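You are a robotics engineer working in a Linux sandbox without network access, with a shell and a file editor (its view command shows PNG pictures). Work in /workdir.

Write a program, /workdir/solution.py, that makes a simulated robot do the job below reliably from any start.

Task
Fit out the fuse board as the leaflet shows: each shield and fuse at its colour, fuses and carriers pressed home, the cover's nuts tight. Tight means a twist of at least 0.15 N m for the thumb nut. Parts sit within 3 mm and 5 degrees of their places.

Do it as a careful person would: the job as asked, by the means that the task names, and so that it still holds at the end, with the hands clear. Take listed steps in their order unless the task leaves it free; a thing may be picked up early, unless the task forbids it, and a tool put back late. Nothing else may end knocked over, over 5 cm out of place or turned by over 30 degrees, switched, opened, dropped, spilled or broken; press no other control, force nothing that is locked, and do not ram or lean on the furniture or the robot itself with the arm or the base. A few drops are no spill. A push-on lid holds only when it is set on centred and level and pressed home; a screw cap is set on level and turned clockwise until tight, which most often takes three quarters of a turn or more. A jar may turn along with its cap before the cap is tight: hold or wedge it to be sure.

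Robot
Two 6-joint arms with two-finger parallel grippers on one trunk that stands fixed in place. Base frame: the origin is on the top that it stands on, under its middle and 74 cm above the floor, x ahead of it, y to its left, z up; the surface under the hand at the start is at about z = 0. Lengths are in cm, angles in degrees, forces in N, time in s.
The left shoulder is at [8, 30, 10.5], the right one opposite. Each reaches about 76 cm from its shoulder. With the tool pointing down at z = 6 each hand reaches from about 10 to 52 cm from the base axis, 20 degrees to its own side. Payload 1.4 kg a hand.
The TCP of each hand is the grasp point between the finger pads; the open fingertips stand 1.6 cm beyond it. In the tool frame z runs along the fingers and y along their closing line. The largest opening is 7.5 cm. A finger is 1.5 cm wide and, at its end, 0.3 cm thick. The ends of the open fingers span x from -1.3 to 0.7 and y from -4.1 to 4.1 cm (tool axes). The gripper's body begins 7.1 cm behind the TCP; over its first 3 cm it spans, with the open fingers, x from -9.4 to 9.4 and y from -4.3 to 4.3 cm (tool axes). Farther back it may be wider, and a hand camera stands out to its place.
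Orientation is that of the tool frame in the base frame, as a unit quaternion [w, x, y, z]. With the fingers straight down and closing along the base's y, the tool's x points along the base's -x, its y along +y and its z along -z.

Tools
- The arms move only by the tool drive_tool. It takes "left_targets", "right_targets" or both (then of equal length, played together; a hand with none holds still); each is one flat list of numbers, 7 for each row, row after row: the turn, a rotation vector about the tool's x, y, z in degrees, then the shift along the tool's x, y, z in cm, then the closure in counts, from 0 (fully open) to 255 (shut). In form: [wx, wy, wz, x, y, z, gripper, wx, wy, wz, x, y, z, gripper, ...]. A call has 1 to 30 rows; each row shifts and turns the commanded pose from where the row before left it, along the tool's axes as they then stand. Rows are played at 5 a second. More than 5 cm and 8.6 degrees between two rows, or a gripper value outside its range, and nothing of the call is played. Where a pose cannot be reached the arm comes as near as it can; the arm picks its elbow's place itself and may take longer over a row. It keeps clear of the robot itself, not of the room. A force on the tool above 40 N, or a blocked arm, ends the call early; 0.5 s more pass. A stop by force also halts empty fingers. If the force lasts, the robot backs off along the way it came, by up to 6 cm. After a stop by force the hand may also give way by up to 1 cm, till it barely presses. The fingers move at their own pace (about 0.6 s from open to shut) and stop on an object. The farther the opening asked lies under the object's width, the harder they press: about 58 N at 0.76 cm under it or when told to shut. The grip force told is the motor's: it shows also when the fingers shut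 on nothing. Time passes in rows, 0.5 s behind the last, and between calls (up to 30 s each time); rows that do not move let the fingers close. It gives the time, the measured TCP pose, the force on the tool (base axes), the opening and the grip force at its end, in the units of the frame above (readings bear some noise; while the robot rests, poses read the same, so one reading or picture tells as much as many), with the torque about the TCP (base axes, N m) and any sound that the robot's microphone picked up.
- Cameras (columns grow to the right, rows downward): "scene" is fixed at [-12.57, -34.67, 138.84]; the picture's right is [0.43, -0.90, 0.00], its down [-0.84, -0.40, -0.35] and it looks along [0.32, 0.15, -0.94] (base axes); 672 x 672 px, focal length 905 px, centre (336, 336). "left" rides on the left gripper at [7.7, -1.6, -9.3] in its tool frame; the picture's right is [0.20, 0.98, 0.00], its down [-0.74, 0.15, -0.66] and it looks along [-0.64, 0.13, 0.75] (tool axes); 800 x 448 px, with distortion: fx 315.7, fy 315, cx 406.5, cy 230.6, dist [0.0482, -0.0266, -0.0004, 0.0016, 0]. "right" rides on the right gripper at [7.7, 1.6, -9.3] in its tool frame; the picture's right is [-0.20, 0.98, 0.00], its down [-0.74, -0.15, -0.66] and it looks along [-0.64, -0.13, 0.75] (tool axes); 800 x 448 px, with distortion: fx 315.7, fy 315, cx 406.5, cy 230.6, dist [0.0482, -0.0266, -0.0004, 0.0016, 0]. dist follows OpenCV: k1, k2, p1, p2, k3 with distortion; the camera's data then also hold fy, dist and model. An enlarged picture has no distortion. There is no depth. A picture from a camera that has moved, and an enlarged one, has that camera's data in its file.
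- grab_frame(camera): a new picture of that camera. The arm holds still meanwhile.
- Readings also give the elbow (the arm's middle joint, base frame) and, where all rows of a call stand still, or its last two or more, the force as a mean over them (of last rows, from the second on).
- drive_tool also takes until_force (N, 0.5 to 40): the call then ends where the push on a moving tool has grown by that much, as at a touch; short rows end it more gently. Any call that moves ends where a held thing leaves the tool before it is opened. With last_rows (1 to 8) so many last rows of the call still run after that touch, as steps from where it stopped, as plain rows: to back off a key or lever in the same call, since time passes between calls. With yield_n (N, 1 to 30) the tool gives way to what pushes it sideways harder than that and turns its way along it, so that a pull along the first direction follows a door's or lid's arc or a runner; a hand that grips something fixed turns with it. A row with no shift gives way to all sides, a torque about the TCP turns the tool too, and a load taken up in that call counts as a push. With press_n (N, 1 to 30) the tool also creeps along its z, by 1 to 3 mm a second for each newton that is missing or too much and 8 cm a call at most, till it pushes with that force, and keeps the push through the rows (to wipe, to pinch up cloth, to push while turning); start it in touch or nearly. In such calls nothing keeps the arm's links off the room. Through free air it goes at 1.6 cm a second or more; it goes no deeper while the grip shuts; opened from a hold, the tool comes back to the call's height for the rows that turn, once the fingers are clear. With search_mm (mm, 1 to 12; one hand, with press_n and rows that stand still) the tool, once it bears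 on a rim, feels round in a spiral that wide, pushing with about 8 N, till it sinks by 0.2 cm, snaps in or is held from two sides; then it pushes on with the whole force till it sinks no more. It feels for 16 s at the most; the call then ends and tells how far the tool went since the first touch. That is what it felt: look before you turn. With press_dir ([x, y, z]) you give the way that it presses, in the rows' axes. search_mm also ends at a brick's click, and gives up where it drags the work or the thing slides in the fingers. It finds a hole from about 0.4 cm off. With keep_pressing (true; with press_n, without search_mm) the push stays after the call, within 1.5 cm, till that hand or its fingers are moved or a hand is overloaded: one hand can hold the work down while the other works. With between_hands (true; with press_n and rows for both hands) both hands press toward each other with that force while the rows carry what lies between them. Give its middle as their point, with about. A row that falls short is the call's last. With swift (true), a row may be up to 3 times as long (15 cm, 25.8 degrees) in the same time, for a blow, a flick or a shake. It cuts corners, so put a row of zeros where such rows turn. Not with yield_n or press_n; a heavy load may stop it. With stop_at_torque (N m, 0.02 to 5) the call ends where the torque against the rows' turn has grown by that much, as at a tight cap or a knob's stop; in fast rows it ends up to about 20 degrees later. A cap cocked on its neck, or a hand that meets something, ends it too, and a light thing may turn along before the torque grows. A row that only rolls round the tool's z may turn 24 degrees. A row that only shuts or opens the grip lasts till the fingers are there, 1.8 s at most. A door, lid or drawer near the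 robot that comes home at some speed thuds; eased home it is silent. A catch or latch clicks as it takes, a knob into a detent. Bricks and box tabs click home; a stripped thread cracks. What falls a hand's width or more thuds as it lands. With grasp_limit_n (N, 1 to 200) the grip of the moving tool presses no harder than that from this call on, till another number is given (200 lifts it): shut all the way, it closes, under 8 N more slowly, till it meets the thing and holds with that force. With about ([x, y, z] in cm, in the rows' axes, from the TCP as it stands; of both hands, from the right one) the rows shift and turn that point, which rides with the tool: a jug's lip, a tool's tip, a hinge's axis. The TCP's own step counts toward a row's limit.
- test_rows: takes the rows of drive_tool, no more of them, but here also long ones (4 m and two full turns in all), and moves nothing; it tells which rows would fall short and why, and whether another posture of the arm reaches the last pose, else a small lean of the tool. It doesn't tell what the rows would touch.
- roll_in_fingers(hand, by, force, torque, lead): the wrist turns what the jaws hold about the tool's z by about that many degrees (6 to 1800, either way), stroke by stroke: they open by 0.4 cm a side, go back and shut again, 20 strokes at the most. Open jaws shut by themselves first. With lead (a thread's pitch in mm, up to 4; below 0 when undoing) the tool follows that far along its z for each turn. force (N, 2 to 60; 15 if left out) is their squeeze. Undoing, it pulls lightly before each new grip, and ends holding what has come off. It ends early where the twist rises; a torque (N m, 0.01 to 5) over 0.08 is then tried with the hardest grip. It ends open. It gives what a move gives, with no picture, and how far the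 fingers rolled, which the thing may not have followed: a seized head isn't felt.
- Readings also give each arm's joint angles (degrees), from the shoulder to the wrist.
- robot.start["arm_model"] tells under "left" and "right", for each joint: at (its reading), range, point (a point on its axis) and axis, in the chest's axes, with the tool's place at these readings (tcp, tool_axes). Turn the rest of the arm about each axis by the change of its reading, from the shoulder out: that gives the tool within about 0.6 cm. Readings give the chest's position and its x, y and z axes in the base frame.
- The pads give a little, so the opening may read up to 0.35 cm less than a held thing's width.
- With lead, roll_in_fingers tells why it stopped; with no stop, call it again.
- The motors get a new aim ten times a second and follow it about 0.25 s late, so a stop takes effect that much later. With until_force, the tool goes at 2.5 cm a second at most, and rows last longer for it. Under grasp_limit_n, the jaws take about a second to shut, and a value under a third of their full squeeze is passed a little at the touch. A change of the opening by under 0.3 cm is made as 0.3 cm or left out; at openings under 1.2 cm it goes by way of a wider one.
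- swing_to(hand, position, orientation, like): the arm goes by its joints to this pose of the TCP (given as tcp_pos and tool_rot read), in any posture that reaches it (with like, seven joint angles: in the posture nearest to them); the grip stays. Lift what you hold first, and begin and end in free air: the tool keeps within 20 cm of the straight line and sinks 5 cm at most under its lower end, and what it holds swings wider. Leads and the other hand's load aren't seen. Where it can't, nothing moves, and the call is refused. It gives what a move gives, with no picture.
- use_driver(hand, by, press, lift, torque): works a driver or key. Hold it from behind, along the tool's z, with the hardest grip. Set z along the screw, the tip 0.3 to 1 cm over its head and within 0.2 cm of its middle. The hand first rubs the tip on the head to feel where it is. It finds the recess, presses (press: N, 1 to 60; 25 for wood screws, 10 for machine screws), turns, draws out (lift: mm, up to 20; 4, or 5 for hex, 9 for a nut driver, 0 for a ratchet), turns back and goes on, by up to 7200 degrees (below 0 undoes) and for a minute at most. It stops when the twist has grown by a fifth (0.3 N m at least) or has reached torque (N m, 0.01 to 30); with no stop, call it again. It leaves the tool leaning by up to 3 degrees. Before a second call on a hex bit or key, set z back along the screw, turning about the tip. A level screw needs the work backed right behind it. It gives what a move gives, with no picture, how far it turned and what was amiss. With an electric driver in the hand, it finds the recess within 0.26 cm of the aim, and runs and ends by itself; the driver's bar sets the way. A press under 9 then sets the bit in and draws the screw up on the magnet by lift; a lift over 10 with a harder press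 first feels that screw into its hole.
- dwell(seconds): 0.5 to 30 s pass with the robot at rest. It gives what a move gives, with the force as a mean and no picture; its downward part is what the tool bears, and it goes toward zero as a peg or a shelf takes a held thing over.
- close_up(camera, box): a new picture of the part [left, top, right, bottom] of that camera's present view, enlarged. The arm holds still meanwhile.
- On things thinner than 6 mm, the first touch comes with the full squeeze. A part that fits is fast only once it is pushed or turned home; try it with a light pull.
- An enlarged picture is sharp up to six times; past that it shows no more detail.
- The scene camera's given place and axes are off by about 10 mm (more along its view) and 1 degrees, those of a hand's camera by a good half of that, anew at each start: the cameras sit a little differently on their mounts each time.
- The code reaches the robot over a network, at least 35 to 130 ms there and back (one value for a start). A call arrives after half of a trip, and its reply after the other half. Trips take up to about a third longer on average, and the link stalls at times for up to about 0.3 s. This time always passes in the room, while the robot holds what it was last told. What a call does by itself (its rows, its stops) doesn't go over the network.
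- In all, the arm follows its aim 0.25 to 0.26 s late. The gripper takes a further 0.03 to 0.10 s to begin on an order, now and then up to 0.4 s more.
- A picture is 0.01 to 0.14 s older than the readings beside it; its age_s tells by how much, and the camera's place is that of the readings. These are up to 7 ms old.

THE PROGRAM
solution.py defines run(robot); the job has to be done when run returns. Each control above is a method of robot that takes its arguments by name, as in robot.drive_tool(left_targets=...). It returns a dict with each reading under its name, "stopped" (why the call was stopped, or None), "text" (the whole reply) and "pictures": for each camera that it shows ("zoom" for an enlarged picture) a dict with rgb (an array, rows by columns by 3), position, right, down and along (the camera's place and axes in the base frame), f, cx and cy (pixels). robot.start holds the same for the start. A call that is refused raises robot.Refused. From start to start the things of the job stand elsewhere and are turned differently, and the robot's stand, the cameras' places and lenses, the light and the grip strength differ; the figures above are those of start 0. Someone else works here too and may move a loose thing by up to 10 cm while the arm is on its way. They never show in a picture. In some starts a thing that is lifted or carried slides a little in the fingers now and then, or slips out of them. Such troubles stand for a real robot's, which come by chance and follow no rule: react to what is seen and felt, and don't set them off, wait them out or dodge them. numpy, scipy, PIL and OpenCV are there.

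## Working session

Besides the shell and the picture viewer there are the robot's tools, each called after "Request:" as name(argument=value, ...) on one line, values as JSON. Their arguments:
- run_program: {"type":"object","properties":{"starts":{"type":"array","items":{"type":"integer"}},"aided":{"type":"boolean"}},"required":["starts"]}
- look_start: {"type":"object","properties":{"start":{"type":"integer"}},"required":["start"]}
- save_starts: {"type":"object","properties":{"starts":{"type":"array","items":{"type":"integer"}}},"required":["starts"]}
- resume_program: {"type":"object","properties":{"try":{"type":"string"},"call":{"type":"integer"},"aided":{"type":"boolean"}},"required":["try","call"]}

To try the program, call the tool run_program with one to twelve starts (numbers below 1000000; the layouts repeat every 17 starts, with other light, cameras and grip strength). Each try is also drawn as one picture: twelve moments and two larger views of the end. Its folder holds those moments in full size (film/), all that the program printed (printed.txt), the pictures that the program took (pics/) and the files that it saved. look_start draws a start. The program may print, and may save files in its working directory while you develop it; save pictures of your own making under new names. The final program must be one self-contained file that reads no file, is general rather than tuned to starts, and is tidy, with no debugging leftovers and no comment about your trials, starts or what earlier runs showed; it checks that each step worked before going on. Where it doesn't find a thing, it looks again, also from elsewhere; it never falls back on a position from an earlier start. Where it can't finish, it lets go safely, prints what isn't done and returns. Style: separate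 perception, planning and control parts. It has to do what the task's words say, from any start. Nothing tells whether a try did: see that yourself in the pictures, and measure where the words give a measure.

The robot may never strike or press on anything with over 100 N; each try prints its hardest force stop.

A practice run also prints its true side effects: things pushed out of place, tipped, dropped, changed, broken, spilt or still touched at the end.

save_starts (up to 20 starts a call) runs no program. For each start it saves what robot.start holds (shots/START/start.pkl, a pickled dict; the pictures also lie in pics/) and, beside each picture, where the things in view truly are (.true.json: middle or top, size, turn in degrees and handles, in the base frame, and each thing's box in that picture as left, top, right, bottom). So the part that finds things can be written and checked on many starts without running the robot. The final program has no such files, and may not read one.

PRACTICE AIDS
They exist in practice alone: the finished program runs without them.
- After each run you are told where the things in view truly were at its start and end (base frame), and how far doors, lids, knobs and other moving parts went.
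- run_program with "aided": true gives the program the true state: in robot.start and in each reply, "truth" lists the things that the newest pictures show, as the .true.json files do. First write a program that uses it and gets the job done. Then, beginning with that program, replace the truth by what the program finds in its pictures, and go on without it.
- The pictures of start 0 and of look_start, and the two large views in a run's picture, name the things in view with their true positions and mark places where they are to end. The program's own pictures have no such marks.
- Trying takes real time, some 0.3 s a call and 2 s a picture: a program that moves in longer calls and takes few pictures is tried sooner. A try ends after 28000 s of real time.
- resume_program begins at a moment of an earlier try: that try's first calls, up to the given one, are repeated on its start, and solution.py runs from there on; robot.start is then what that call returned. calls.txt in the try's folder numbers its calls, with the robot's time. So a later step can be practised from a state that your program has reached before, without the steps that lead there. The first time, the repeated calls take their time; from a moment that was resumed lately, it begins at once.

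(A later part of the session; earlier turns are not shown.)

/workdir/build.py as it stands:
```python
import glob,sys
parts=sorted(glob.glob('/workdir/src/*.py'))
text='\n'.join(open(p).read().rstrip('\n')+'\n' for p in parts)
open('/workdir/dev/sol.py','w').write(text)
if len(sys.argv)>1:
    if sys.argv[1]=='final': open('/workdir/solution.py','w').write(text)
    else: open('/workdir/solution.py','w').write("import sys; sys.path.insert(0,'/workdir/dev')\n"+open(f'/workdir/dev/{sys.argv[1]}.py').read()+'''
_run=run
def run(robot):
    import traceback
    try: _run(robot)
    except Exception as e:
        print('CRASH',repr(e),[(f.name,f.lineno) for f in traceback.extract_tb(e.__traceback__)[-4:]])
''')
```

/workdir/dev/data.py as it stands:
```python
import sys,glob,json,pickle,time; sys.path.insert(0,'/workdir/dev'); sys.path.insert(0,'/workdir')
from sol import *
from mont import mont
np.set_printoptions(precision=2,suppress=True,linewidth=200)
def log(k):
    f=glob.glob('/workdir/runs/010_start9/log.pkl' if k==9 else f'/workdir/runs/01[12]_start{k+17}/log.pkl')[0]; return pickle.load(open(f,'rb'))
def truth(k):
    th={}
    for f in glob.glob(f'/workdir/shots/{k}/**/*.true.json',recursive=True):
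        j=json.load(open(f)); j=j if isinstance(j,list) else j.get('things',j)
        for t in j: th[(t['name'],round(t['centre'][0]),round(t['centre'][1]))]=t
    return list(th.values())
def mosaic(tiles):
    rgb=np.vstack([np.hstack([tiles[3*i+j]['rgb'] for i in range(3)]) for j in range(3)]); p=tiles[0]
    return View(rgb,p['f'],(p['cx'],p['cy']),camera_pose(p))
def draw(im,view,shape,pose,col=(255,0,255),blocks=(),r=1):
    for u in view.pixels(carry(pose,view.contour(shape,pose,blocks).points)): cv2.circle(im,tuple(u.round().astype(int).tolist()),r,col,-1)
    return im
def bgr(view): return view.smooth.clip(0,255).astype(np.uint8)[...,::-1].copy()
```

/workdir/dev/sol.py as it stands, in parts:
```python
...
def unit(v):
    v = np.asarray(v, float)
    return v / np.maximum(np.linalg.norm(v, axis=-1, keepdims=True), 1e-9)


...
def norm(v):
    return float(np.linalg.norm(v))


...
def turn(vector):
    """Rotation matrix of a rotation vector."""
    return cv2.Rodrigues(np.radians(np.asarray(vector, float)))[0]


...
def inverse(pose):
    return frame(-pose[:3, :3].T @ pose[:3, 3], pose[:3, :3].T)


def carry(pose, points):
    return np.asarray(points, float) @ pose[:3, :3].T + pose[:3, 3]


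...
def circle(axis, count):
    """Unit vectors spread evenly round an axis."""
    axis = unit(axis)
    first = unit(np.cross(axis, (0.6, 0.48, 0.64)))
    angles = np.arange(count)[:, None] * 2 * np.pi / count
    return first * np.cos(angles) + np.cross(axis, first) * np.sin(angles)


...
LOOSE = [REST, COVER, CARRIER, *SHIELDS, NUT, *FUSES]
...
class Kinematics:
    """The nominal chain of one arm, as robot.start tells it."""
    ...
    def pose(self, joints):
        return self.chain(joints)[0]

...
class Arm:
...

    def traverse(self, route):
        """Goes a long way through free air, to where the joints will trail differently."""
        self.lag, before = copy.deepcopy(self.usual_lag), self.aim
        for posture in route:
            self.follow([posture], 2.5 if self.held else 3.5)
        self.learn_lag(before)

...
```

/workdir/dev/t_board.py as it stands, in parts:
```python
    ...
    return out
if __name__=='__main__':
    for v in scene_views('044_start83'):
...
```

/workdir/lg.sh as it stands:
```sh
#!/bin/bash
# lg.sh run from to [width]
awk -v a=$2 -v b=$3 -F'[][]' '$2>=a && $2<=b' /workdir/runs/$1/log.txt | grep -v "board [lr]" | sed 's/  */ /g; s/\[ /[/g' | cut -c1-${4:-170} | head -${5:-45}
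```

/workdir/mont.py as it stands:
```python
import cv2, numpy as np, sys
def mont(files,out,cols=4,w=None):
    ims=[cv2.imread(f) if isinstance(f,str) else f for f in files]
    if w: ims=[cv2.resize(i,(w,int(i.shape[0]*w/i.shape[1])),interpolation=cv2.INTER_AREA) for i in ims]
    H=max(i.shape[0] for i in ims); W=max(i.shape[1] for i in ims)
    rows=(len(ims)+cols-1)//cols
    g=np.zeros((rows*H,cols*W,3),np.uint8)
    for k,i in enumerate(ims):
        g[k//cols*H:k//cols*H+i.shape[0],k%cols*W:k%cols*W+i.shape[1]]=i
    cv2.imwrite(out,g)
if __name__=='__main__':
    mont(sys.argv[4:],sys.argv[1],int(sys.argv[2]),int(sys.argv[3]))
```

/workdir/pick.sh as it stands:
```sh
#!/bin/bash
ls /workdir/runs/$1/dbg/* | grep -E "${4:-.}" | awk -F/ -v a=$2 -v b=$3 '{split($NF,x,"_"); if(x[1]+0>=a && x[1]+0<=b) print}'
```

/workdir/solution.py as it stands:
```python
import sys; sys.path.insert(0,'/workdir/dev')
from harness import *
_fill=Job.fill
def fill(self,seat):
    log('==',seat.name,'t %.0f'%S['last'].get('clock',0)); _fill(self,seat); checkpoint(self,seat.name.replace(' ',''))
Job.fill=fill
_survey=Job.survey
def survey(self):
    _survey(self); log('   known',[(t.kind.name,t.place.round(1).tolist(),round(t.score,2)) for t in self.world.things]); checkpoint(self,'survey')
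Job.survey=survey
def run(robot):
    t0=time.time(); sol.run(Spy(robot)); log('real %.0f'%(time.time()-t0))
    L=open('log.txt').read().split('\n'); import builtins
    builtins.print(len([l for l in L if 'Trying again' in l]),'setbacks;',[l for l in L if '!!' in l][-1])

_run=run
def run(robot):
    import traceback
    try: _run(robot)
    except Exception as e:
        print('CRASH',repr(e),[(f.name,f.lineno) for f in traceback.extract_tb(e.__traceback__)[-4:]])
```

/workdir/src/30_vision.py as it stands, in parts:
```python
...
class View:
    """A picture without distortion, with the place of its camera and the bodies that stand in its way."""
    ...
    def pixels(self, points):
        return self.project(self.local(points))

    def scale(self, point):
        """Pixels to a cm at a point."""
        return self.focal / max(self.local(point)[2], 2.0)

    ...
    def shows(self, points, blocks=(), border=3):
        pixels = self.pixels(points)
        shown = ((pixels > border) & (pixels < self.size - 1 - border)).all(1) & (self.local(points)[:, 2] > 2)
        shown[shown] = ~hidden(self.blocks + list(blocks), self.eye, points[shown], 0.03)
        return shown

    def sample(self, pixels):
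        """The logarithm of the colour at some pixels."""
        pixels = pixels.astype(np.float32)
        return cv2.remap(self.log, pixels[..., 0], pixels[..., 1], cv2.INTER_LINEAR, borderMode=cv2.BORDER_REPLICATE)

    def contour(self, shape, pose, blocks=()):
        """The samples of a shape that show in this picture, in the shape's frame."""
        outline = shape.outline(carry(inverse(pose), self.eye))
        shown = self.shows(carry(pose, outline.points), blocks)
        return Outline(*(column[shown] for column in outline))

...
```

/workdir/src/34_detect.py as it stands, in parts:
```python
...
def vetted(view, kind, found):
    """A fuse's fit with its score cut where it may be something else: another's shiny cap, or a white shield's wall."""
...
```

```bash
cd /workdir && python3 build.py e_full >/dev/null; cat > dev/lagdata.py <<'P'
import pickle,glob,sys
sys.path.insert(0,'/workdir'); sys.path.insert(0,'/workdir/dev')
import numpy as np
from sol import *
np.set_printoptions(precision=2,suppress=True,linewidth=200)
def load(p):
    out=[]
    with open(p,'rb') as f:
        while True:
            try: out.append(pickle.load(f))
            except EOFError: return out
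start=pickle.load(open(sorted(glob.glob('/workdir/shots/*/start.pkl'))[0],'rb'))
KIN={s:Kinematics(start,s) for s in('left','right')}
P
python3 - <<'P'
import sys; sys.path.insert(0,'/workdir/dev')
from lagdata import *
rows=[]
for p in sorted(glob.glob('runs/062*/lag.pkl')):
    R=load(p)
    for a,b in zip(R,R[1:]):
        if 'reach_round' in a[8] and 'reach_round' not in b[8] and b[7]:
            k=KIN[a[1]]; d=k.pose(b[3])[:3,3]-k.pose(a[5])[:3,3]
            off=k.pose(a[5])[:3,:3]@a[9][:3]
            rows.append((p[9:17],a[0],b[7],off,d,b[2]-b[3],b[3]-a[5]))
for r in rows:
    if 'fuse' in r[2] or abs(r[4][2])>.1: print(r[0],r[1],r[2][:7].ljust(7),'off z %.2f'%r[3][2],'shut',r[4],'eased-j',r[5][1:4],'dj',r[6][1:4])
P
```

```text
start101 341 white f off z -0.02 shut [ 0.03 -0.07 -0.03] eased-j [-0.17 -0.14  0.16] dj [ 0.06 -0.05  0.15]
start101 454 blue fu off z -0.08 shut [-0.    0.02 -0.03] eased-j [-0.28  0.01  0.18] dj [ 0.21 -0.02 -0.09]
start101 554 red fus off z -0.17 shut [-0.07  0.07  0.08] eased-j [-0.19  0.1  -0.12] dj [ 0.02 -0.21  0.18]
start101 633 green f off z -0.00 shut [-0.   -0.07 -0.07] eased-j [-0.07 -0.19  0.14] dj [ 0.03  0.11 -0.02]
start111 183 red shi off z 0.27 shut [-0.03 -0.03  0.11] eased-j [-0.17  0.34 -0.33] dj [-0.06 -0.12  0.25]
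start111 293 white f off z 0.19 shut [ 0.02 -0.03  0.02] eased-j [-0.54  0.52 -0.18] dj [-0.07  0.01  0.08]
start113 181 red shi off z 0.15 shut [0.07 0.07 0.27] eased-j [-0.21  0.72 -0.52] dj [-0.02 -0.52  0.29]
start113 331 white f off z 0.05 shut [0.05 0.02 0.  ] eased-j [-0.07 -0.08  0.05] dj [ 0.01 -0.02 -0.02]
start114 328 white f off z 0.11 shut [0.03 0.09 0.01] eased-j [ 0.21 -0.53  0.2 ] dj [ 0.   -0.04 -0.05]
start114 405 blue fu off z 0.02 shut [0.01 0.01 0.01] eased-j [ 0.22 -0.43  0.03] dj [-0.03  0.    0.  ]
start114 485 red fus off z -0.13 shut [ 0.04 -0.02  0.02] eased-j [ 0.03 -0.37  0.22] dj [-0.01 -0.04 -0.04]
start115 300 white f off z 0.05 shut [ 0.02 -0.03  0.12] eased-j [ 0.15  0.04 -0.34] dj [ 0.09 -0.4   0.43]
start115 411 blue fu off z 0.01 shut [-0.03  0.02  0.01] eased-j [ 0.06 -0.09 -0.11] dj [ 0.01 -0.04  0.01]
start115 441 blue fu off z -0.08 shut [ 0.02 -0.04 -0.03] eased-j [-0.05 -0.09  0.07] dj [ 0.05  0.03 -0.04]
start115 588 red fus off z 0.10 shut [-0.13  0.05 -0.01] eased-j [-0.25  0.22 -0.08] dj [ 0.03 -0.04  0.03]
start115 665 green f off z -0.01 shut [0.09 0.02 0.13] eased-j [ 0.08  0.18 -0.37] dj [ 0.04 -0.37  0.28]
start116 73 red fus off z -0.07 shut [-0.07 -0.01  0.  ] eased-j [-0.16 -0.19 -0.12] dj [ 0.08 -0.09  0.26]
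start116 261 white f off z -0.07 shut [ 0.03 -0.05  0.07] eased-j [-0.11 -0.24  0.09] dj [-0.03 -0.1   0.16]
start116 357 white f off z 0.03 shut [-0.    0.03 -0.02] eased-j [-0.3   0.05  0.09] dj [ 0.04  0.   -0.03]
start116 455 blue fu off z 0.02 shut [ 0.02 -0.    0.06] eased-j [ 0.36 -0.06 -0.27] dj [-0.36  0.01  0.07]
start116 538 red fus off z 0.06 shut [ 0.02 -0.05 -0.07] eased-j [-0.11 -0.11  0.21] dj [ 0.07  0.12 -0.09]
start116 621 green f off z -0.06 shut [-0.03  0.    0.01] eased-j [-0.42  0.01  0.24] dj [-0.01 -0.01  0.07]
start116 653 green f off z 0.14 shut [0.05 0.14 0.01] eased-j [-0.31  0.06  0.47] dj [-0.01 -0.1  -0.23]
start118 359 white f off z -0.08 shut [ 0.04 -0.08 -0.07] eased-j [-0.11 -0.18  0.11] dj [ 0.01  0.13 -0.1 ]
start118 441 blue fu off z -0.05 shut [0.02 0.04 0.02] eased-j [-0.12 -0.02  0.12] dj [ 0.03 -0.08  0.01]
start118 523 red fus off z -0.03 shut [-0.05 -0.03  0.01] eased-j [-0.04 -0.09 -0.09] dj [-0.04  0.06  0.05]
start118 601 green f off z 0.04 shut [0.01 0.07 0.07] eased-j [ 0.03 -0.21  0.05] dj [ 0.02 -0.18  0.08]
start118 1101 cover   off z 0.01 shut [ 0.08  0.04 -0.23] eased-j [-0.05 -0.75  0.82] dj [-0.07  0.7  -0.75]
start118 1398 nut     off z 0.03 shut [0.05 0.   0.12] eased-j [-0.05  0.13 -0.12] dj [ 0.04 -0.33  0.31]
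start119 353 white f off z 0.05 shut [-0.07  0.    0.02] eased-j [-0.08  0.03 -0.06] dj [-0.   -0.09  0.2 ]
start119 429 blue fu off z 0.06 shut [ 0.07 -0.11  0.02] eased-j [-0.24  0.37 -0.17] dj [ 0.06 -0.16  0.31]
start119 504 red fus off z 0.05 shut [-0.02 -0.01  0.01] eased-j [ 0.1  -0.21  0.01] dj [ 0.09 -0.1   0.11]
start119 544 red fus off z 0.01 shut [ 0.1  -0.09  0.06] eased-j [-0.24  0.14 -0.09] dj [-0.04 -0.03  0.2 ]
start119 623 green f off z -0.11 shut [-0.08 -0.11  0.01] eased-j [ 0.11 -0.39  0.5 ] dj [-0.06  0.04 -0.22]
start119 662 green f off z 0.05 shut [-0.03 -0.08 -0.01] eased-j [ 0.   -0.08 -0.18] dj [ 0.09 -0.11  0.31]
```

```bash
cd /workdir && python3 - <<'P'
import sys; sys.path.insert(0,'/workdir/dev')
from lagdata import *
R=load('runs/062_start111/lag.pkl')
for r in R:
    if 276<=r[0]<=296: print(r[0],'/'.join(r[8][1:4])[:26].ljust(26),'daim',(r[4]-r[2])[:5],'dj',(r[5]-r[3])[:5],'a-j',(r[4]-r[5])[:5],'off',r[9][:3])
P
```

```text
276 go/travel/fetch            daim [ 0.64 -6.16 -1.28  6.07 -0.26] dj [ 0.08 -4.89 -1.89  6.31 -0.18] a-j [ 0.64 -0.64 -0.41  0.52 -0.16] off [ 0.05  0.23 -0.04]
277 go/travel/fetch            daim [-98.17 -27.55  48.91 -18.05   4.96] dj [-97.02 -27.42  47.86 -17.44   4.81] a-j [-0.51 -0.77  0.65 -0.09 -0.01] off [ 0.05 -0.15 -0.02]
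281 glide/settle/take          daim [  1.52   4.58   7.37 -10.31  -0.55] dj [  1.22   3.97   6.98 -10.    -0.12] a-j [-0.07 -0.1   0.98 -0.23 -0.54] off [ 0.06 -0.12  0.09]
282 glide/settle/take          daim [-0.99 -1.39  0.26 -0.05 -0.2 ] dj [-0.57 -0.08  0.17 -0.09 -0.21] a-j [-0.49 -1.4   1.06 -0.19 -0.53] off [ 0.   -0.06  0.17]
284 glide/settle/reach_round   daim [ 0.92  2.63  2.95 -4.44 -0.05] dj [ 0.53  1.41  2.88 -4.12 -0.11] a-j [-0.1  -0.19  1.13 -0.51 -0.47] off [0.08 0.06 0.05]
285 glide/lower/g              daim [-0.79  0.17  0.63 -1.12  0.  ] dj [-0.26  0.07  0.55 -0.84 -0.02] a-j [-0.63 -0.09  1.21 -0.78 -0.45] off [ 0.09  0.07 -0.06]
286 glide/lower/g              daim [-0.    0.34  0.46 -0.8   0.63] dj [-0.19  0.47  0.47 -0.84  0.1 ] a-j [-0.44 -0.22  1.2  -0.74  0.08] off [ 0.    0.08 -0.01]
287 glide/lower/g              daim [ 0.    0.34  0.46 -0.79  0.  ] dj [ 0.01  0.17  0.42 -0.57  0.01] a-j [-0.45 -0.05  1.24 -0.97  0.08] off [ 0.01  0.12 -0.09]
288 glide/lower/g              daim [ 0.    0.36  0.45 -0.8   0.  ] dj [ 0.04  0.01  0.02 -0.07 -0.01] a-j [-0.49  0.29  1.67 -1.7   0.09] off [ 0.03  0.11 -0.38]
289 glide/lower/g              daim [ 0.    0.37  0.44 -0.8   0.  ] dj [-0.04  0.02  0.01 -0.02  0.01] a-j [-0.45  0.63  2.1  -2.48  0.08] off [ 0.01  0.11 -0.68]
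290 glide/reach_round/take     daim [-0.2  -2.42 -2.97  3.31  0.  ] dj [-0.3  -0.73 -1.08  0.87  0.12] a-j [-0.35 -1.05  0.21 -0.03 -0.04] off [-0.11 -0.26 -0.28]
291 glide/settle/reach_round   daim [ 0.69  1.23  1.51 -0.68 -0.61] dj [ 0.71  0.16  0.56 -0.29 -0.12] a-j [-0.37  0.02  1.17 -0.42 -0.54] off [ 0.1  -0.07 -0.07]
292 glide/settle/reach_round   daim [-0.69  0.09  0.06  0.   -0.04] dj [-0.32  0.11  0.33 -0.02 -0.05] a-j [-0.74 -0.    0.9  -0.4  -0.53] off [0.13 0.13 0.09]
293 glide/settle/reach_round   daim [-0.19  0.   -1.57  0.    0.  ] dj [-0.24  0.27 -1.03  0.   -0.03] a-j [-0.7  -0.28  0.35 -0.4  -0.5 ] off [-0.02 -0.41 -0.19]
295 glide/take/fetch           daim [ 0.68 -3.18 -3.43  6.28  0.  ] dj [ 0.34 -2.92 -2.85  5.74 -0.07] a-j [-0.21 -0.8  -0.06  0.36 -0.2 ] off [ 0.01 -0.01 -0.09]
```

```bash
cd /workdir && python3 - <<'P'
import sys; sys.path.insert(0,'/workdir/dev')
from lagdata import *
for run in ('111','116'):
    R=load('runs/062_start%s/lag.pkl'%run)
    sw=[int(l.split()[0]) for l in open('runs/062_start%s/calls.txt'%run) if 'swing_to' in l]; print(run,'swings',sw[:30])
    for lo in range(0,1100 if run=='116' else 300,60):
        W=[r for r in R if lo<=r[0]<lo+60 and r[1]=='left' and ('settle' in r[8] or 'go' in r[8] or 'rise' in r[8]) ]
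        b=[];h=[]
        for j in range(6):
            p=[(r[4]-r[5])[j] for r in W if (r[5]-r[3])[j]>.3]; m=[(r[4]-r[5])[j] for r in W if (r[5]-r[3])[j]<-.3]
            b.append((np.median(p)+np.median(m))/2 if p and m else np.nan); h.append((np.median(p)-np.median(m))/2 if p and m else np.nan)
        if W: print(lo,len(W),'bias',np.array(b),'half',np.array(h))
P
```

```text
111 swings [1, 9, 300, 345, 410]
0 1 bias [nan nan nan nan nan nan] half [nan nan nan nan nan nan]
60 27 bias [-0.02 -0.03  0.14 -0.19 -0.06  0.02] half [0.26 0.46 0.48 0.22 0.3  0.06]
120 23 bias [ 0.13 -0.12  0.03 -0.08  0.04  0.18] half [0.14 0.65 0.47 0.18 0.26 0.09]
180 24 bias [ 0.17 -0.25  0.28 -0.2    nan  0.1 ] half [0.13 0.68 0.43 0.13  nan 0.15]
240 23 bias [ 0.11 -0.45  0.22  0.04  0.01  0.16] half [ 0.28  0.35  0.55  0.17  0.14 -0.02]
116 swings [1, 9, 422, 436, 718, 808, 910, 973, 1018, 1179, 1240, 1255, 1278, 1285, 1291, 1306, 1328, 1346, 1358, 1429, 1444, 1450, 1457, 1463, 1470, 1477, 1484, 1495, 1502, 1516]
0 1 bias [nan nan nan nan nan nan] half [nan nan nan nan nan nan]
60 26 bias [-0.02 -0.   -0.31  0.08  0.09  0.09] half [0.16 0.3  0.4  0.34 0.04 0.21]
120 25 bias [ 0.26  0.07 -0.4   0.22  0.05  0.3 ] half [0.15 0.33 0.52 0.3  0.35 0.27]
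180 19 bias [ 0.   -0.37 -0.49  0.41  0.06  0.1 ] half [0.22 0.07 0.3  0.1  0.11 0.24]
240 23 bias [ 0.16 -0.08 -0.29  0.26  0.02  0.19] half [0.1  0.52 0.5  0.31 0.12 0.3 ]
300 20 bias [ 0.05 -0.14 -0.14  0.32 -0.01  0.2 ] half [0.15 0.47 0.45 0.34 0.09 0.19]
360 24 bias [ 0.2  -0.04 -0.31  0.23  0.13  0.23] half [0.13 0.29 0.58 0.26 0.07 0.21]
420 25 bias [-0.08  0.1  -0.09 -0.11  0.15 -0.07] half [ 0.2   0.31  0.44  0.23 -0.1   0.33]
480 21 bias [ 0.06 -0.14 -0.16  0.08 -0.04  0.03] half [0.05 0.37 0.33 0.15 0.11 0.1 ]
540 24 bias [ 0.15 -0.03 -0.51  0.39  0.01  0.1 ] half [0.13 0.55 0.23 0.05 0.07 0.16]
600 23 bias [ 0.16 -0.34 -0.07  0.39  0.08  0.12] half [0.13 0.39 0.52 0.32 0.28 0.14]
660 24 bias [ 0.15  0.   -0.62  0.33  0.03 -0.11] half [ 0.16  0.52  0.27  0.25  0.09 -0.04]
720 28 bias [-0.08 -0.04  0.12 -0.14 -0.19 -0.09] half [0.17 0.41 0.27 0.2  0.17 0.32]
780 19 bias [-0.05  0.18 -0.22  0.04 -0.12  0.21] half [ 0.15  0.42  0.3   0.3  -0.06  0.25]
840 20 bias [-0.02 -0.21  0.09  0.03 -0.01  0.12] half [0.12 0.34 0.3  0.32 0.19 0.27]
900 22 bias [ 0.03  0.08  0.04 -0.11 -0.24  0.1 ] half [0.15 0.41 0.29 0.13 0.26 0.26]
960 4 bias [-0.08   nan -0.31  0.03 -0.31   nan] half [ 0.25   nan  0.25  0.07 -0.05   nan]
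1020 27 bias [ 0.03 -0.05 -0.11  0.08  0.02  0.02] half [0.14 0.63 0.39 0.14 0.17 0.07]
1080 22 bias [-0.16 -0.21  0.3   0.07  0.21 -0.08] half [0.3  1.   0.64 0.1  0.19 0.25]
```

```bash
cd /workdir && cat > dev/lageval.py <<'P'
from lagdata import *
import itertools
runs=sorted(p for a in sys.argv[1:] for p in glob.glob('/workdir/runs/%s*/lag.pkl'%a))
D=[]
for p in runs:
    sw=np.array([int(l.split()[0]) for l in open(p.replace('lag.pkl','calls.txt')) if 'swing_to' in l])
    R=load(p)
    for side in('left','right'):
        D.append([(r,r[0]-sw[sw<=r[0]].max()) for r in R if r[1]==side])
def ev(a,c,recent,first=None,ug=.04):
    E=[]
    for R in D:
        usual={w:np.array([0.2,0.45,0.5,0.45,0.25,0.35]) for w in(-1,1)}; lag={w:usual[w].copy() for w in usual}
        for k,(r,age) in enumerate(R):
            trav='traverse' in r[8]; st='settle' in r[8]
            if trav and k+1<len(R) and 'traverse' in R[k+1][0][8]: continue
            if not(trav or st): continue
            if trav: lag={w:usual[w].copy() for w in usual}
            for j in np.flatnonzero(np.abs(r[4]-r[2])>1e-6):
                w=int(r[6][j]); t=np.clip(w*(r[4]-r[5])[j],-.3,1.4); e=t-lag[w][j]
                if st and w*(r[5]-r[3])[j]>.08 and age<recent: E.append((j,e))
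                g=first if trav and first is not None else a
                lag[w][j]+=g*e; lag[-w][j]-=c*e*g/a; usual[w][j]+=ug*(t-usual[w][j])
    E=np.array(E); return np.array([np.sqrt(np.mean(E[E[:,0]==j,1]**2)) for j in range(6)])
if __name__=='__main__':
  for recent in (1e9,70):
    print('recent',recent)
    for a,c,f in [(.7,0,None),(.7,.3,None),(.5,0,None),(.5,.2,None),(.5,.35,None),(.35,.15,None),(.2,.1,None),(.01,0,None),(.5,.2,.25)]:
        print(a,c,f,np.round(ev(a,c,recent,f),3).tolist())
P
cd dev && python3 lageval.py 062
```

```text
recent 1000000000.0
0.7 0 None [0.128, 0.213, 0.282, 0.226, 0.135, 0.174]
0.7 0.3 None [0.124, 0.215, 0.279, 0.232, 0.138, 0.176]
0.5 0 None [0.122, 0.205, 0.27, 0.218, 0.131, 0.17]
0.5 0.2 None [0.118, 0.207, 0.268, 0.223, 0.133, 0.172]
0.5 0.35 None [0.118, 0.216, 0.271, 0.233, 0.139, 0.179]
0.35 0.15 None [0.117, 0.208, 0.264, 0.222, 0.132, 0.172]
0.2 0.1 None [0.119, 0.218, 0.268, 0.226, 0.132, 0.176]
0.01 0 None [0.141, 0.254, 0.308, 0.257, 0.143, 0.198]
0.5 0.2 0.25 [0.119, 0.208, 0.266, 0.222, 0.134, 0.173]
recent 70
0.7 0 None [0.133, 0.215, 0.268, 0.216, 0.138, 0.172]
0.7 0.3 None [0.131, 0.219, 0.266, 0.22, 0.139, 0.175]
0.5 0 None [0.125, 0.209, 0.259, 0.21, 0.134, 0.167]
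0.5 0.2 None [0.123, 0.213, 0.256, 0.213, 0.134, 0.168]
0.5 0.35 None [0.123, 0.223, 0.258, 0.222, 0.138, 0.174]
0.35 0.15 None [0.119, 0.215, 0.253, 0.213, 0.133, 0.167]
0.2 0.1 None [0.118, 0.224, 0.256, 0.218, 0.133, 0.169]
0.01 0 None [0.13, 0.253, 0.286, 0.248, 0.146, 0.184]
0.5 0.2 0.25 [0.122, 0.214, 0.251, 0.214, 0.135, 0.168]
```

```bash
cd /workdir/dev && python3 - <<'P'
import sys; sys.argv=['x','062']
from lageval import *
for j in (0,1,2,3):
  for w in (1,-1):
    out=[]
    for lo,hi in ((-.03,.03),(.03,.15),(.15,.3),(.3,.6),(.6,1.2),(1.2,3),(3,10),(10,200)):
        t=[w*(r[4]-r[5])[j] for R in D for r,age in R if age<100 and ('settle' in r[8] or 'traverse' in r[8] or 'rise' in r[8]) and r[6][j]==w and abs((r[4]-r[2])[j])>1e-6 and lo<w*(r[5]-r[3])[j]<=hi]
        out.append('%.2f±%.2f(%d)'%(np.mean(t),np.std(t),len(t)) if t else '-')
    print(j,w,' '.join(out))
P
```

```text
0 1 0.28±0.12(37) 0.23±0.09(82) 0.21±0.11(135) 0.21±0.13(213) 0.12±0.18(54) 0.17±0.22(19) 0.20±0.19(17) 0.10±0.22(95)
0 -1 0.32±0.13(31) 0.27±0.10(97) 0.23±0.11(127) 0.25±0.13(216) 0.22±0.17(65) 0.15±0.22(24) 0.20±0.16(20) 0.16±0.24(93)
1 1 0.59±0.30(62) 0.50±0.22(160) 0.44±0.19(127) 0.39±0.25(169) 0.39±0.24(90) 0.46±0.33(73) 0.45±0.27(89) 0.54±0.36(79)
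1 -1 0.75±0.17(42) 0.64±0.19(160) 0.64±0.20(121) 0.53±0.22(127) 0.55±0.35(66) 0.49±0.31(78) 0.33±0.37(32) 0.44±0.25(81)
2 1 0.38±0.19(66) 0.43±0.36(99) 0.36±0.26(92) 0.25±0.25(118) 0.13±0.26(71) 0.25±0.29(112) 0.27±0.34(189) 0.35±0.29(78)
2 -1 0.66±0.23(49) 0.60±0.18(113) 0.56±0.17(110) 0.45±0.23(120) 0.33±0.31(47) 0.45±0.48(41) 0.56±0.40(202) 0.52±0.55(81)
3 1 0.46±0.23(32) 0.33±0.20(54) 0.23±0.17(82) 0.18±0.16(119) 0.11±0.26(50) 0.25±0.33(35) 0.32±0.28(230) 0.22±0.24(39)
3 -1 0.26±0.19(63) 0.23±0.17(112) 0.19±0.19(145) 0.14±0.20(142) 0.07±0.25(73) 0.16±0.34(135) 0.23±0.28(207) 0.22±0.25(34)
```

```bash
cd /workdir/dev && python3 - <<'P'
import sys; sys.argv=['x','062']
from lageval import *
periods=np.exp(np.linspace(np.log(.4),np.log(90),1500))
for j in (0,1,2,3):
    tot=np.zeros(len(periods)); n=0
    for R in D:
        S=[r for r,age in R if ('settle' in r[8] or 'traverse' in r[8] or 'rise' in r[8]) and r[6][j]*(r[5]-r[3])[j]>.08]
        if len(S)<100: continue
        q=np.array([r[5][j] for r in S]); h=np.array([r[6][j] for r in S]); t=np.array([(r[4]-r[5])[j] for r in S])
        A=np.c_[h,np.ones(len(h))]; t=t-A@np.linalg.lstsq(A,t,rcond=None)[0]
        z=np.abs(np.exp(2j*np.pi*q[None]/periods[:,None])@t)**2*2/len(t)/(t@t); tot+=z; n+=1
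    k=np.argsort(-tot)[:4]; print(j,n,[(round(periods[i],2),round(tot[i]/n,2)) for i in k],'median',np.median(tot/n).round(3))
P
```

```text
0 7 [(np.float64(39.49), np.float64(0.04)), (np.float64(39.63), np.float64(0.04)), (np.float64(39.35), np.float64(0.04)), (np.float64(39.78), np.float64(0.04))] median 0.022
1 8 [(np.float64(90.0), np.float64(0.1)), (np.float64(89.68), np.float64(0.1)), (np.float64(89.35), np.float64(0.1)), (np.float64(89.03), np.float64(0.1))] median 0.018
2 9 [(np.float64(39.63), np.float64(0.07)), (np.float64(39.78), np.float64(0.07)), (np.float64(39.49), np.float64(0.07)), (np.float64(39.92), np.float64(0.07))] median 0.017
3 9 [(np.float64(8.63), np.float64(0.04)), (np.float64(8.6), np.float64(0.04)), (np.float64(8.66), np.float64(0.04)), (np.float64(8.56), np.float64(0.04))] median 0.018
```

```bash
cd /workdir && ./lg.sh 062_start113 110 121 170 8; ./lg.sh 062_start113 404 472 170 36; python3 mont.py v/a.png 3 520 $(./pick.sh 062_start113 415 472 thing | tr ' ' '\n' | head -9)
```

```text
[113] observe 0.9s blue fuse [35.0, 45.1, 1.4] 0.20
[114] thing l 0.95 [35.61 47.72 0.47] slope 0.7 yaw 25.8 blue shield -> [35.6 47.73 0.48] 0 26 0.95
[114] choose blue fuse [35.04 45.12 1.39] left cost 1.1 open 2.6 skew 0 lean 5 relay
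[117] observe 0.4s 
[118] thing l 0.83 [35.62 47.67 0.44] slope 0.8 yaw 25.9 blue shield -> [35.61 47.68 0.45] 0 26 0.83
[119] thing l 0.47 [35.56 45.17 1.75] slope 18.5 yaw 114.8 blue fuse -> [35.04 45.12 1.39] 60 126 0.20
[119] !! Trying again: the blue fuse isn't where it was
[120] choose blue shield [35.61 47.68 0.45] left cost 0.1 open 6.9 skew 0 lean 0 direct
[405] observe 0.0s 
[406] thing l 0.73 [28.46 31.18 4.64] slope 0.0 yaw -179.3 blue fuse -> [28.46 31.18 4.64] 0 -179 0.73
[406] !! Trying again: no hand can take the blue fuse
[408] observe 1.5s 
[409] observe 0.7s 
[410] observe 0.3s 
[411] observe 0.7s 
[414] observe 0.3s 
[414] observe 1.2s blue fuse [26.7, 30.7, 7.8] 0.78
[414] observe 1.6s blue fuse [26.7, 30.7, 7.8] 0.20
[415] observe 0.9s 
[415] observe 3.0s blue fuse [28.0, 31.1, 5.7] 0.70
[415] observe 2.1s 
[416] choose blue fuse [27.97 31.12 5.72] left cost 1.9 open 4.2 skew 0 lean 0 relay
[419] observe 0.0s 
[420] thing l 0.44 [28.25 31.24 5.16] slope 1.5 yaw -178.8 blue fuse -> [27.97 31.12 5.72] 0 180 0.70
[420] !! Trying again: the blue fuse isn't where it was
[422] observe 1.1s 
[423] observe 0.9s 
[424] observe 0.4s 
[425] observe 0.1s 
[428] observe 1.8s 
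[428] observe 1.3s blue fuse [27.6, 31.0, 6.4] 0.74
[428] observe 3.6s 
[429] observe 1.2s 
[429] observe 3.8s 
[429] observe 2.8s 
[430] choose blue fuse [27.98 31.14 5.72] left cost 1.9 open 4.2 skew 0 lean 0 relay
[433] observe 0.0s 
[434] thing l 0.66 [28.43 31.25 4.74] slope 1.9 yaw 179.8 blue fuse -> [28. 31.2 5.72] 0 -179 0.58
[437] thing l 0.64 [28.35 31.2 4.75] slope 0.0 yaw -179.4 blue fuse -> [28.43 31.21 4.61] 0 -179 0.64
[439] thing l 0.62 [28.29 31.17 4.81] slope 1.6 yaw -178.7 blue fuse -> [28.41 31.18 4.61] 0 -179 0.52
[442] !! Trying again: the fingers didn't get hold of the blue fuse
[443] !! Trying again: no hand can take the blue fuse
[445] observe 0.0s 
[446] observe 0.5s 
```

View /workdir/v/a.png

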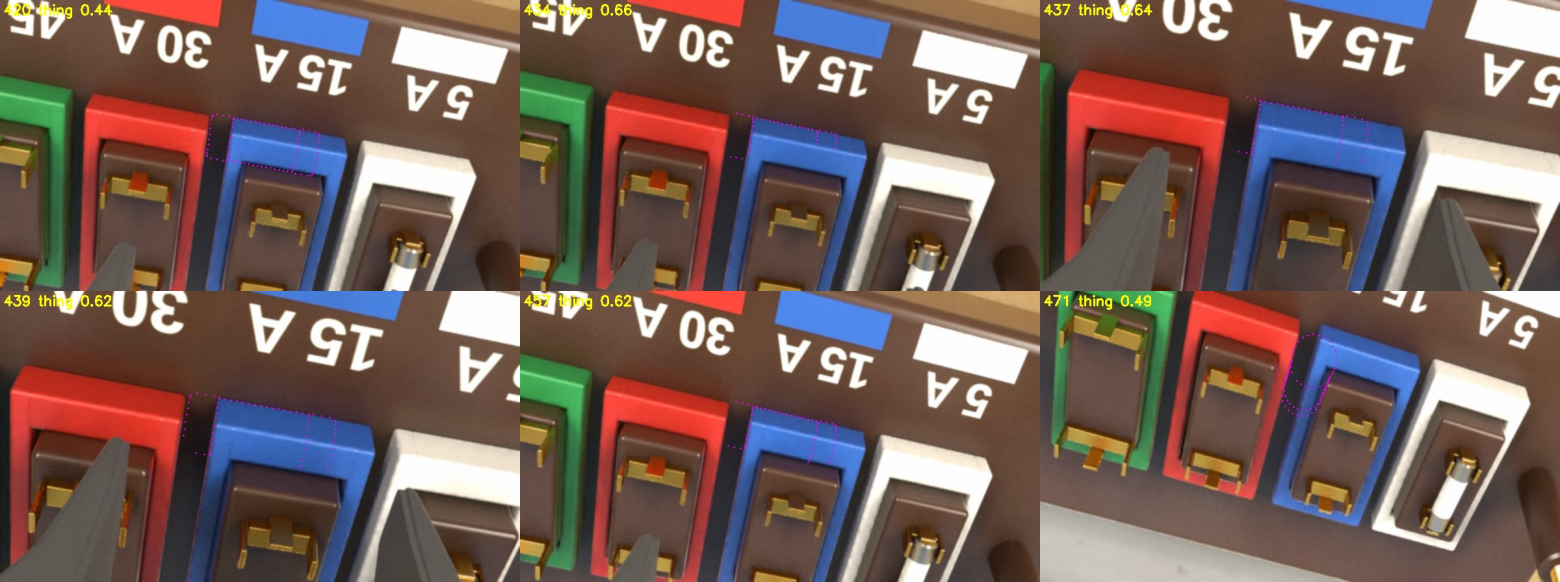

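```bash
cd /workdir && ./lg.sh 062_start114 476 600 150 60 | grep -v "observe [0-9.]*s $" | head -48; python3 mont.py v/a.png 3 520 $(./pick.sh 062_start114 500 596 "thing\|held\|seated" | tr ' ' '\n' | head -12)
```

```text
[481] lower 1.27 z 1.39 F [1.8 0.9 6.6] w 4.62
[486] shut z 1.92 F [-0.16 0.21 -0.42] w 2.81
[488] held l 0.94 [39.37 31.52 2.78] slope 0.4 yaw 37.1 grip [-0.08 0.02 1.43 -0. 0.26 0. ] w 2.81
[507] held l 0.94 [18.19 -0.32 6.83] slope 0.3 yaw 0.1 grip [-0.08 0.02 1.43 -0. 0.26 0. ] w 2.81
[512] lower 1.06 z 2.33 F [2.4 -0.2 7. ] w 2.81
[520] choose red fuse [17.93 -0.09 0.64] right cost 1.1 open 4.5 skew 0 lean 0 direct
[526] thing r 0.93 [17.86 0.34 0.21] slope 1.4 yaw 2.5 red fuse -> [17.67 0.35 0.64] 0 2 0.91
[530] thing r 0.00 [17.67 0.35 0.64] slope 0.0 yaw 1.8 red fuse -> [17.67 0.35 0.64] 0 2 0.91
[530] !! Trying again: the red fuse has gone
[534] observe 0.2s red fuse [22.6, 5.0, 0.6] 0.82
[535] choose red fuse [22.56 4.99 0.63] right cost 3.7 open 3.9 skew 0 lean 5 direct
[539] thing r 0.77 [22.61 4.84 0.51] slope 5.0 yaw 146.8 red fuse -> [22.66 4.79 0.64] 0 -36 0.75
[541] thing r 0.72 [22.49 5.04 0.3 ] slope 1.3 yaw 145.3 red fuse -> [22.65 4.88 0.63] 0 -36 0.69
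[544] lower 2.36 z 2.54 F [-1. 1.9 7.1] w 3.88
[545] !! Trying again: the fingers didn't get hold of the red fuse
[547] choose red fuse [22.65 4.88 0.63] right cost 2.9 open 5.3 skew 20 lean 0 relay
[551] thing r 0.74 [22.77 4.99 0.6 ] slope 5.0 yaw -37.9 red fuse -> [22.79 4.98 0.64] 0 -36 0.73
[554] thing r 0.78 [22.93 5.13 0.81] slope 56.5 yaw -120.6 red fuse -> [23.34 4.92 1.56] 57 -122 0.78
[554] !! Trying again: the right arm can't reach along a line
[555] choose red fuse [23.34 4.92 1.56] right cost 1.1 open 2.9 skew 0 lean 3 relay
[558] observe 0.1s red fuse [22.6, 4.9, 0.6] 0.90
[559] thing r 0.79 [22.44 5.03 0.16] slope 0.0 yaw 144.3 red fuse -> [22.62 4.89 0.64] 0 -36 0.79
[560] choose red fuse [22.62 4.89 0.64] right cost 2.8 open 5.3 skew 20 lean 0 relay
[564] thing r 0.77 [22.74 4.95 0.6 ] slope 5.9 yaw 141.7 red fuse -> [22.74 4.93 0.64] 0 -36 0.71
[568] thing r 0.68 [22.3 5.11 0.04] slope 0.4 yaw -35.4 red fuse -> [22.64 4.94 0.63] 0 -36 0.67
[571] lower 2.42 z 2.54 F [-0.6 -1.3 5.7] w 5.28
[572] !! Trying again: the fingers didn't get hold of the red fuse
[573] choose red fuse [22.64 4.94 0.63] left cost 2.9 open 2.3 skew 0 lean 5 relay
[584] thing l 0.91 [23.17 4.89 0.72] slope 1.7 yaw -35.8 red fuse -> [23.14 4.84 0.63] 0 -36 0.91
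[585] choose red fuse [23.14 4.84 0.63] left cost 4.9 open 5.3 skew 20 lean 25 relay
[589] thing l 0.84 [23.04 4.99 0.6 ] slope 2.3 yaw -37.2 red fuse -> [23.02 5.01 0.63] 0 -36 0.83
[592] thing l 0.89 [22.95 4.89 0.72] slope 1.8 yaw -37.6 red fuse -> [23.06 4.89 0.63] 0 -37 0.89
[595] lower 2.33 z 2.59 F [-0.9 -1.1 9.3] w 5.26
[596] !! Trying again: the fingers didn't get hold of the red fuse
[596] !! Stopped: the red fuse couldn't be fitted
[600] !! Not done: red fuse, green fuse, white carrier, blue carrier, red carrier, green carrier, cover, left nut, right nut
[600] real 670Traceback (most recent call last):
  File "/workdir/mont.py", line 12, in <module>
    mont(sys.argv[4:],sys.argv[1],int(sys.argv[2]),int(sys.argv[3]))
    ~~~~^^^^^^^^^^^^^^^^^^^^^^^^^^^^^^^^^^^^^^^^^^^^^^^^^^^^^^^^^^^^
  File "/workdir/mont.py", line 5, in mont
    H=max(i.shape[0] for i in ims); W=max(i.shape[1] for i in ims)
ValueError: max() iterable argument is empty
```

```bash
cd /workdir && python3 mont.py v/a.png 3 520 $(./pick.sh 062_start114 535 596 "thing" | tr ' ' '\n' | sed -n '1p;2p;4p;6p;8p;10p'); grep "board [lr]" runs/062_start114/log.txt | tail -2 | cut -c1-200
```

```text
[450]    board l 0.90 [32.16  0.75 -0.02] slope 0.2 yaw -89.5 off [ 0.06  0.   -0.02 -0.03 -0.14 -0.05] B [ 32.15   0.85 -89.45]
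[465]    board l 0.91 [32.19  0.88 -0.  ] slope 0.1 yaw -89.5 off [-0.02  0.03 -0.   -0.07 -0.02 -0.02] B [ 32.15   0.85 -89.45]
```

View /workdir/v/a.png

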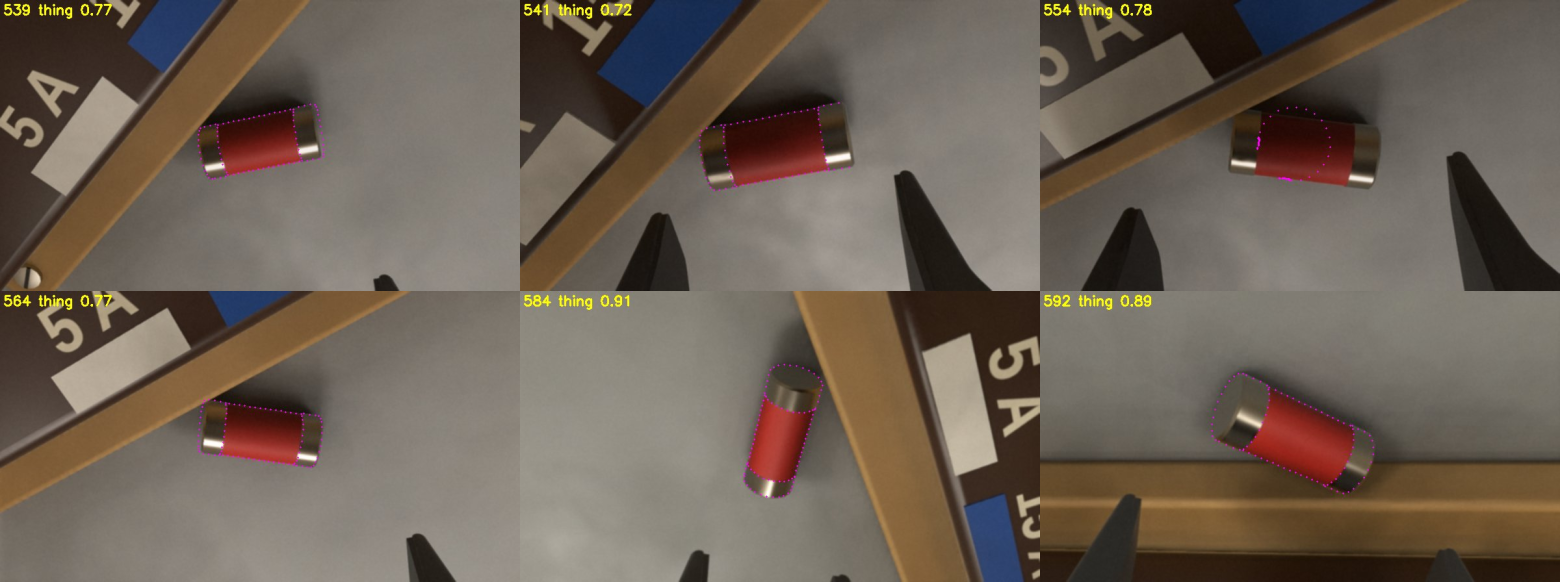

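```bash
cd /workdir && cat dev/refine.py | head -30; cat > dev/caps.py <<'P'
from lagdata import *
import cv2
KINDS={k.name:k for k in LOOSE}
out=[]
for p in sorted(glob.glob('/workdir/runs/0[56]*/fits.pkl')):
    for name,call,side,kname,views,b,blocks,tool,op in load(p):
        if name=='thing' and kname and 'fuse' in kname and b.score>.55:
            out.append((p.split('/')[3],call,kname,views[0],b,blocks))
pickle.dump(out,open('/workdir/dev/fusefits.pkl','wb')); print(len(out))
P
cd dev && python3 caps.py
```

```text
from data import *
import sol
def records(*runs):
    for r in runs:
        for f in glob.glob(f'/workdir/runs/{r}/fits.pkl'):
            with open(f,'rb') as fh:
                while True:
                    try: yield pickle.load(fh)
                    except EOFError: break
def views_of(rec): return [View(cv2.imdecode(v[0],-1),*v[1:]) for v in rec[4]]
def refine(make,params,free,data,reach=(.12,.08,.05,.04,.03,.03),spread=spread_of(1,1,1,10,10,10),show=True):
    """data: list of [views,pose,blocks]"""
    params=dict(params)
    for r in reach:
        shape=make(**params); alts=[make(**{**params,k:params[k]+.004}) for k in free]; H=np.eye(len(free))*25.; g=np.zeros(len(free)); sc=[]; rms=[]
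        for d in data:
            views,pose,blocks=d[:3]; f=fit(views,shape,pose,spread,r,blocks); d[1]=pose=f.pose; sc.append(f.score); A=[];Bm=[];M=[];Wt=[]
            for v in views:
                span=max(3,round(r*v.scale(pose[:3,3]))); e=find_edges(v,shape,pose,span,blocks)
                if e is None: continue
                idx=v.contour(shape,pose,blocks).index; m=misses(e,pose); cols=[]; base=v.pixels(carry(pose,e.points))
                for a in alts:
                    o=a.outline(carry(inverse(pose),v.eye)); P=np.full((len(a.points),3),np.nan); P[o.index]=o.points
                    cols.append(np.nan_to_num(dot(v.pixels(carry(pose,P[idx]))-base,e.normals)/.004))
                w=e.weights*e.found/(1+(m/max(1,span*.4))**2)**2; A.append(np.array(cols).T); Bm.append(v.rates(pose,e.points,e.normals)); M.append(m); Wt.append(w)
            A,Bm,m,w=np.vstack(A),np.vstack(Bm),np.hstack(M),np.hstack(Wt); rms.append(np.sqrt((w*m*m).sum()/w.sum()))
            N=np.linalg.inv(Bm.T@(Bm*w[:,None])+np.linalg.inv(spread)); C=A.T@(Bm*w[:,None])
            H+=A.T@(A*w[:,None])-C@N@C.T; g+=A.T@(w*m)-C@N@(Bm.T@(w*m))
        for k,dv in zip(free,np.linalg.solve(H,g)): params[k]+=dv
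    if show: print({k:round(float(params[k]),3) for k in free},'score %.2f rms %.2f'%(np.mean(sc),np.mean(rms)))
297
```

```bash
cd /workdir/dev && cat > caps2.py <<'P'
from lagdata import *
import cv2
KINDS={k.name:k for k in LOOSE}
D=pickle.load(open('fusefits.pkl','rb'))
def feat(view,kind,pose,blocks):
    radius,length=kind.half[:2]
    front=unit(carry(inverse(pose),view.eye)*(1,0,1))
    arc=np.array([turn(Y*a)@front*radius for a in(-45,-22,0,22,45)])
    tint=unit(np.array(TINTS[kind.colour])-np.mean(TINTS[kind.colour])+1e-9); d=[];t=[]
    for way in(-Y,Y):
        cap,body=(carry(pose,arc+way*(length-k)) for k in(.25,.75))
        ok=view.shows(cap,blocks)&view.shows(body,blocks)
        if ok.sum()>=2:
            c,b=(view.sample(view.pixels(p[ok])[None])[0] for p in(cap,body))
            d.append(np.mean(np.linalg.norm(c-b,axis=1))); t.append(np.median((b-c)@tint))
    return d,t
R=[]
for run,call,kn,v,b,blocks in D:
    view=View(cv2.imdecode(v[0],-1),*v[1:]); k=KINDS[kn]; d,t=feat(view,k,b.pose,blocks)
    px=view.pixels(b.pose[:3,3]); s=view.scale(b.pose[:3,3])*2.4; im=np.ascontiguousarray(cv2.imdecode(v[0],-1)[...,::-1])
    for u in view.pixels(carry(b.pose,view.contour(k.shape,b.pose,blocks).points)): cv2.circle(im,tuple(u.round().astype(int).tolist()),1,(255,0,255),-1)
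    im=cv2.resize(cv2.getRectSubPix(im,(int(2*s),int(2*s)),tuple(px.tolist())),(150,150),interpolation=cv2.INTER_AREA)
    f=(min(d) if k.colour=='white' else min(t)) if d else -1
    cv2.putText(im,'%.2f %.2f n%d'%(f,vetted(view,k,b).score,len(d)),(2,12),0,.42,(0,255,255),1)
    R.append((k.colour=='white',f,im))
rows=[]
for w in(False,True):
    S=sorted([r for r in R if r[0]==w],key=lambda r:r[1]); print(len(S),np.round([r[1] for r in S][::max(1,len(S)//30)],2))
    for a in ((0,10,20) if not w else (0,10)): rows.append(np.hstack([r[2] for r in S[a:a+10]]))
cv2.imwrite('/workdir/v/a.png',np.vstack(rows))
P
python3 caps2.py
```

```text
210 [-0.    0.36  0.51  0.54  0.55  0.56  0.57  0.59  0.59  0.6   0.63  0.69  0.71  0.73  0.75  0.76  0.77  0.78  0.79  0.79  0.79  0.8   0.8   0.81  0.81  0.82  0.84  0.84  0.86  0.89]
87 [0.   0.01 0.02 0.03 0.5  0.53 0.56 0.67 0.71 0.83 0.87 0.95 1.01 1.04 1.07 1.08 1.09 1.15 1.18 1.18 1.2  1.2  1.22 1.23 1.25 1.26 1.27 1.28 1.29 1.32 1.33 1.38 1.42 1.44 1.45 1.53 1.56 1.59 1.6
 1.61 1.64 1.93 1.96 2.01]
```

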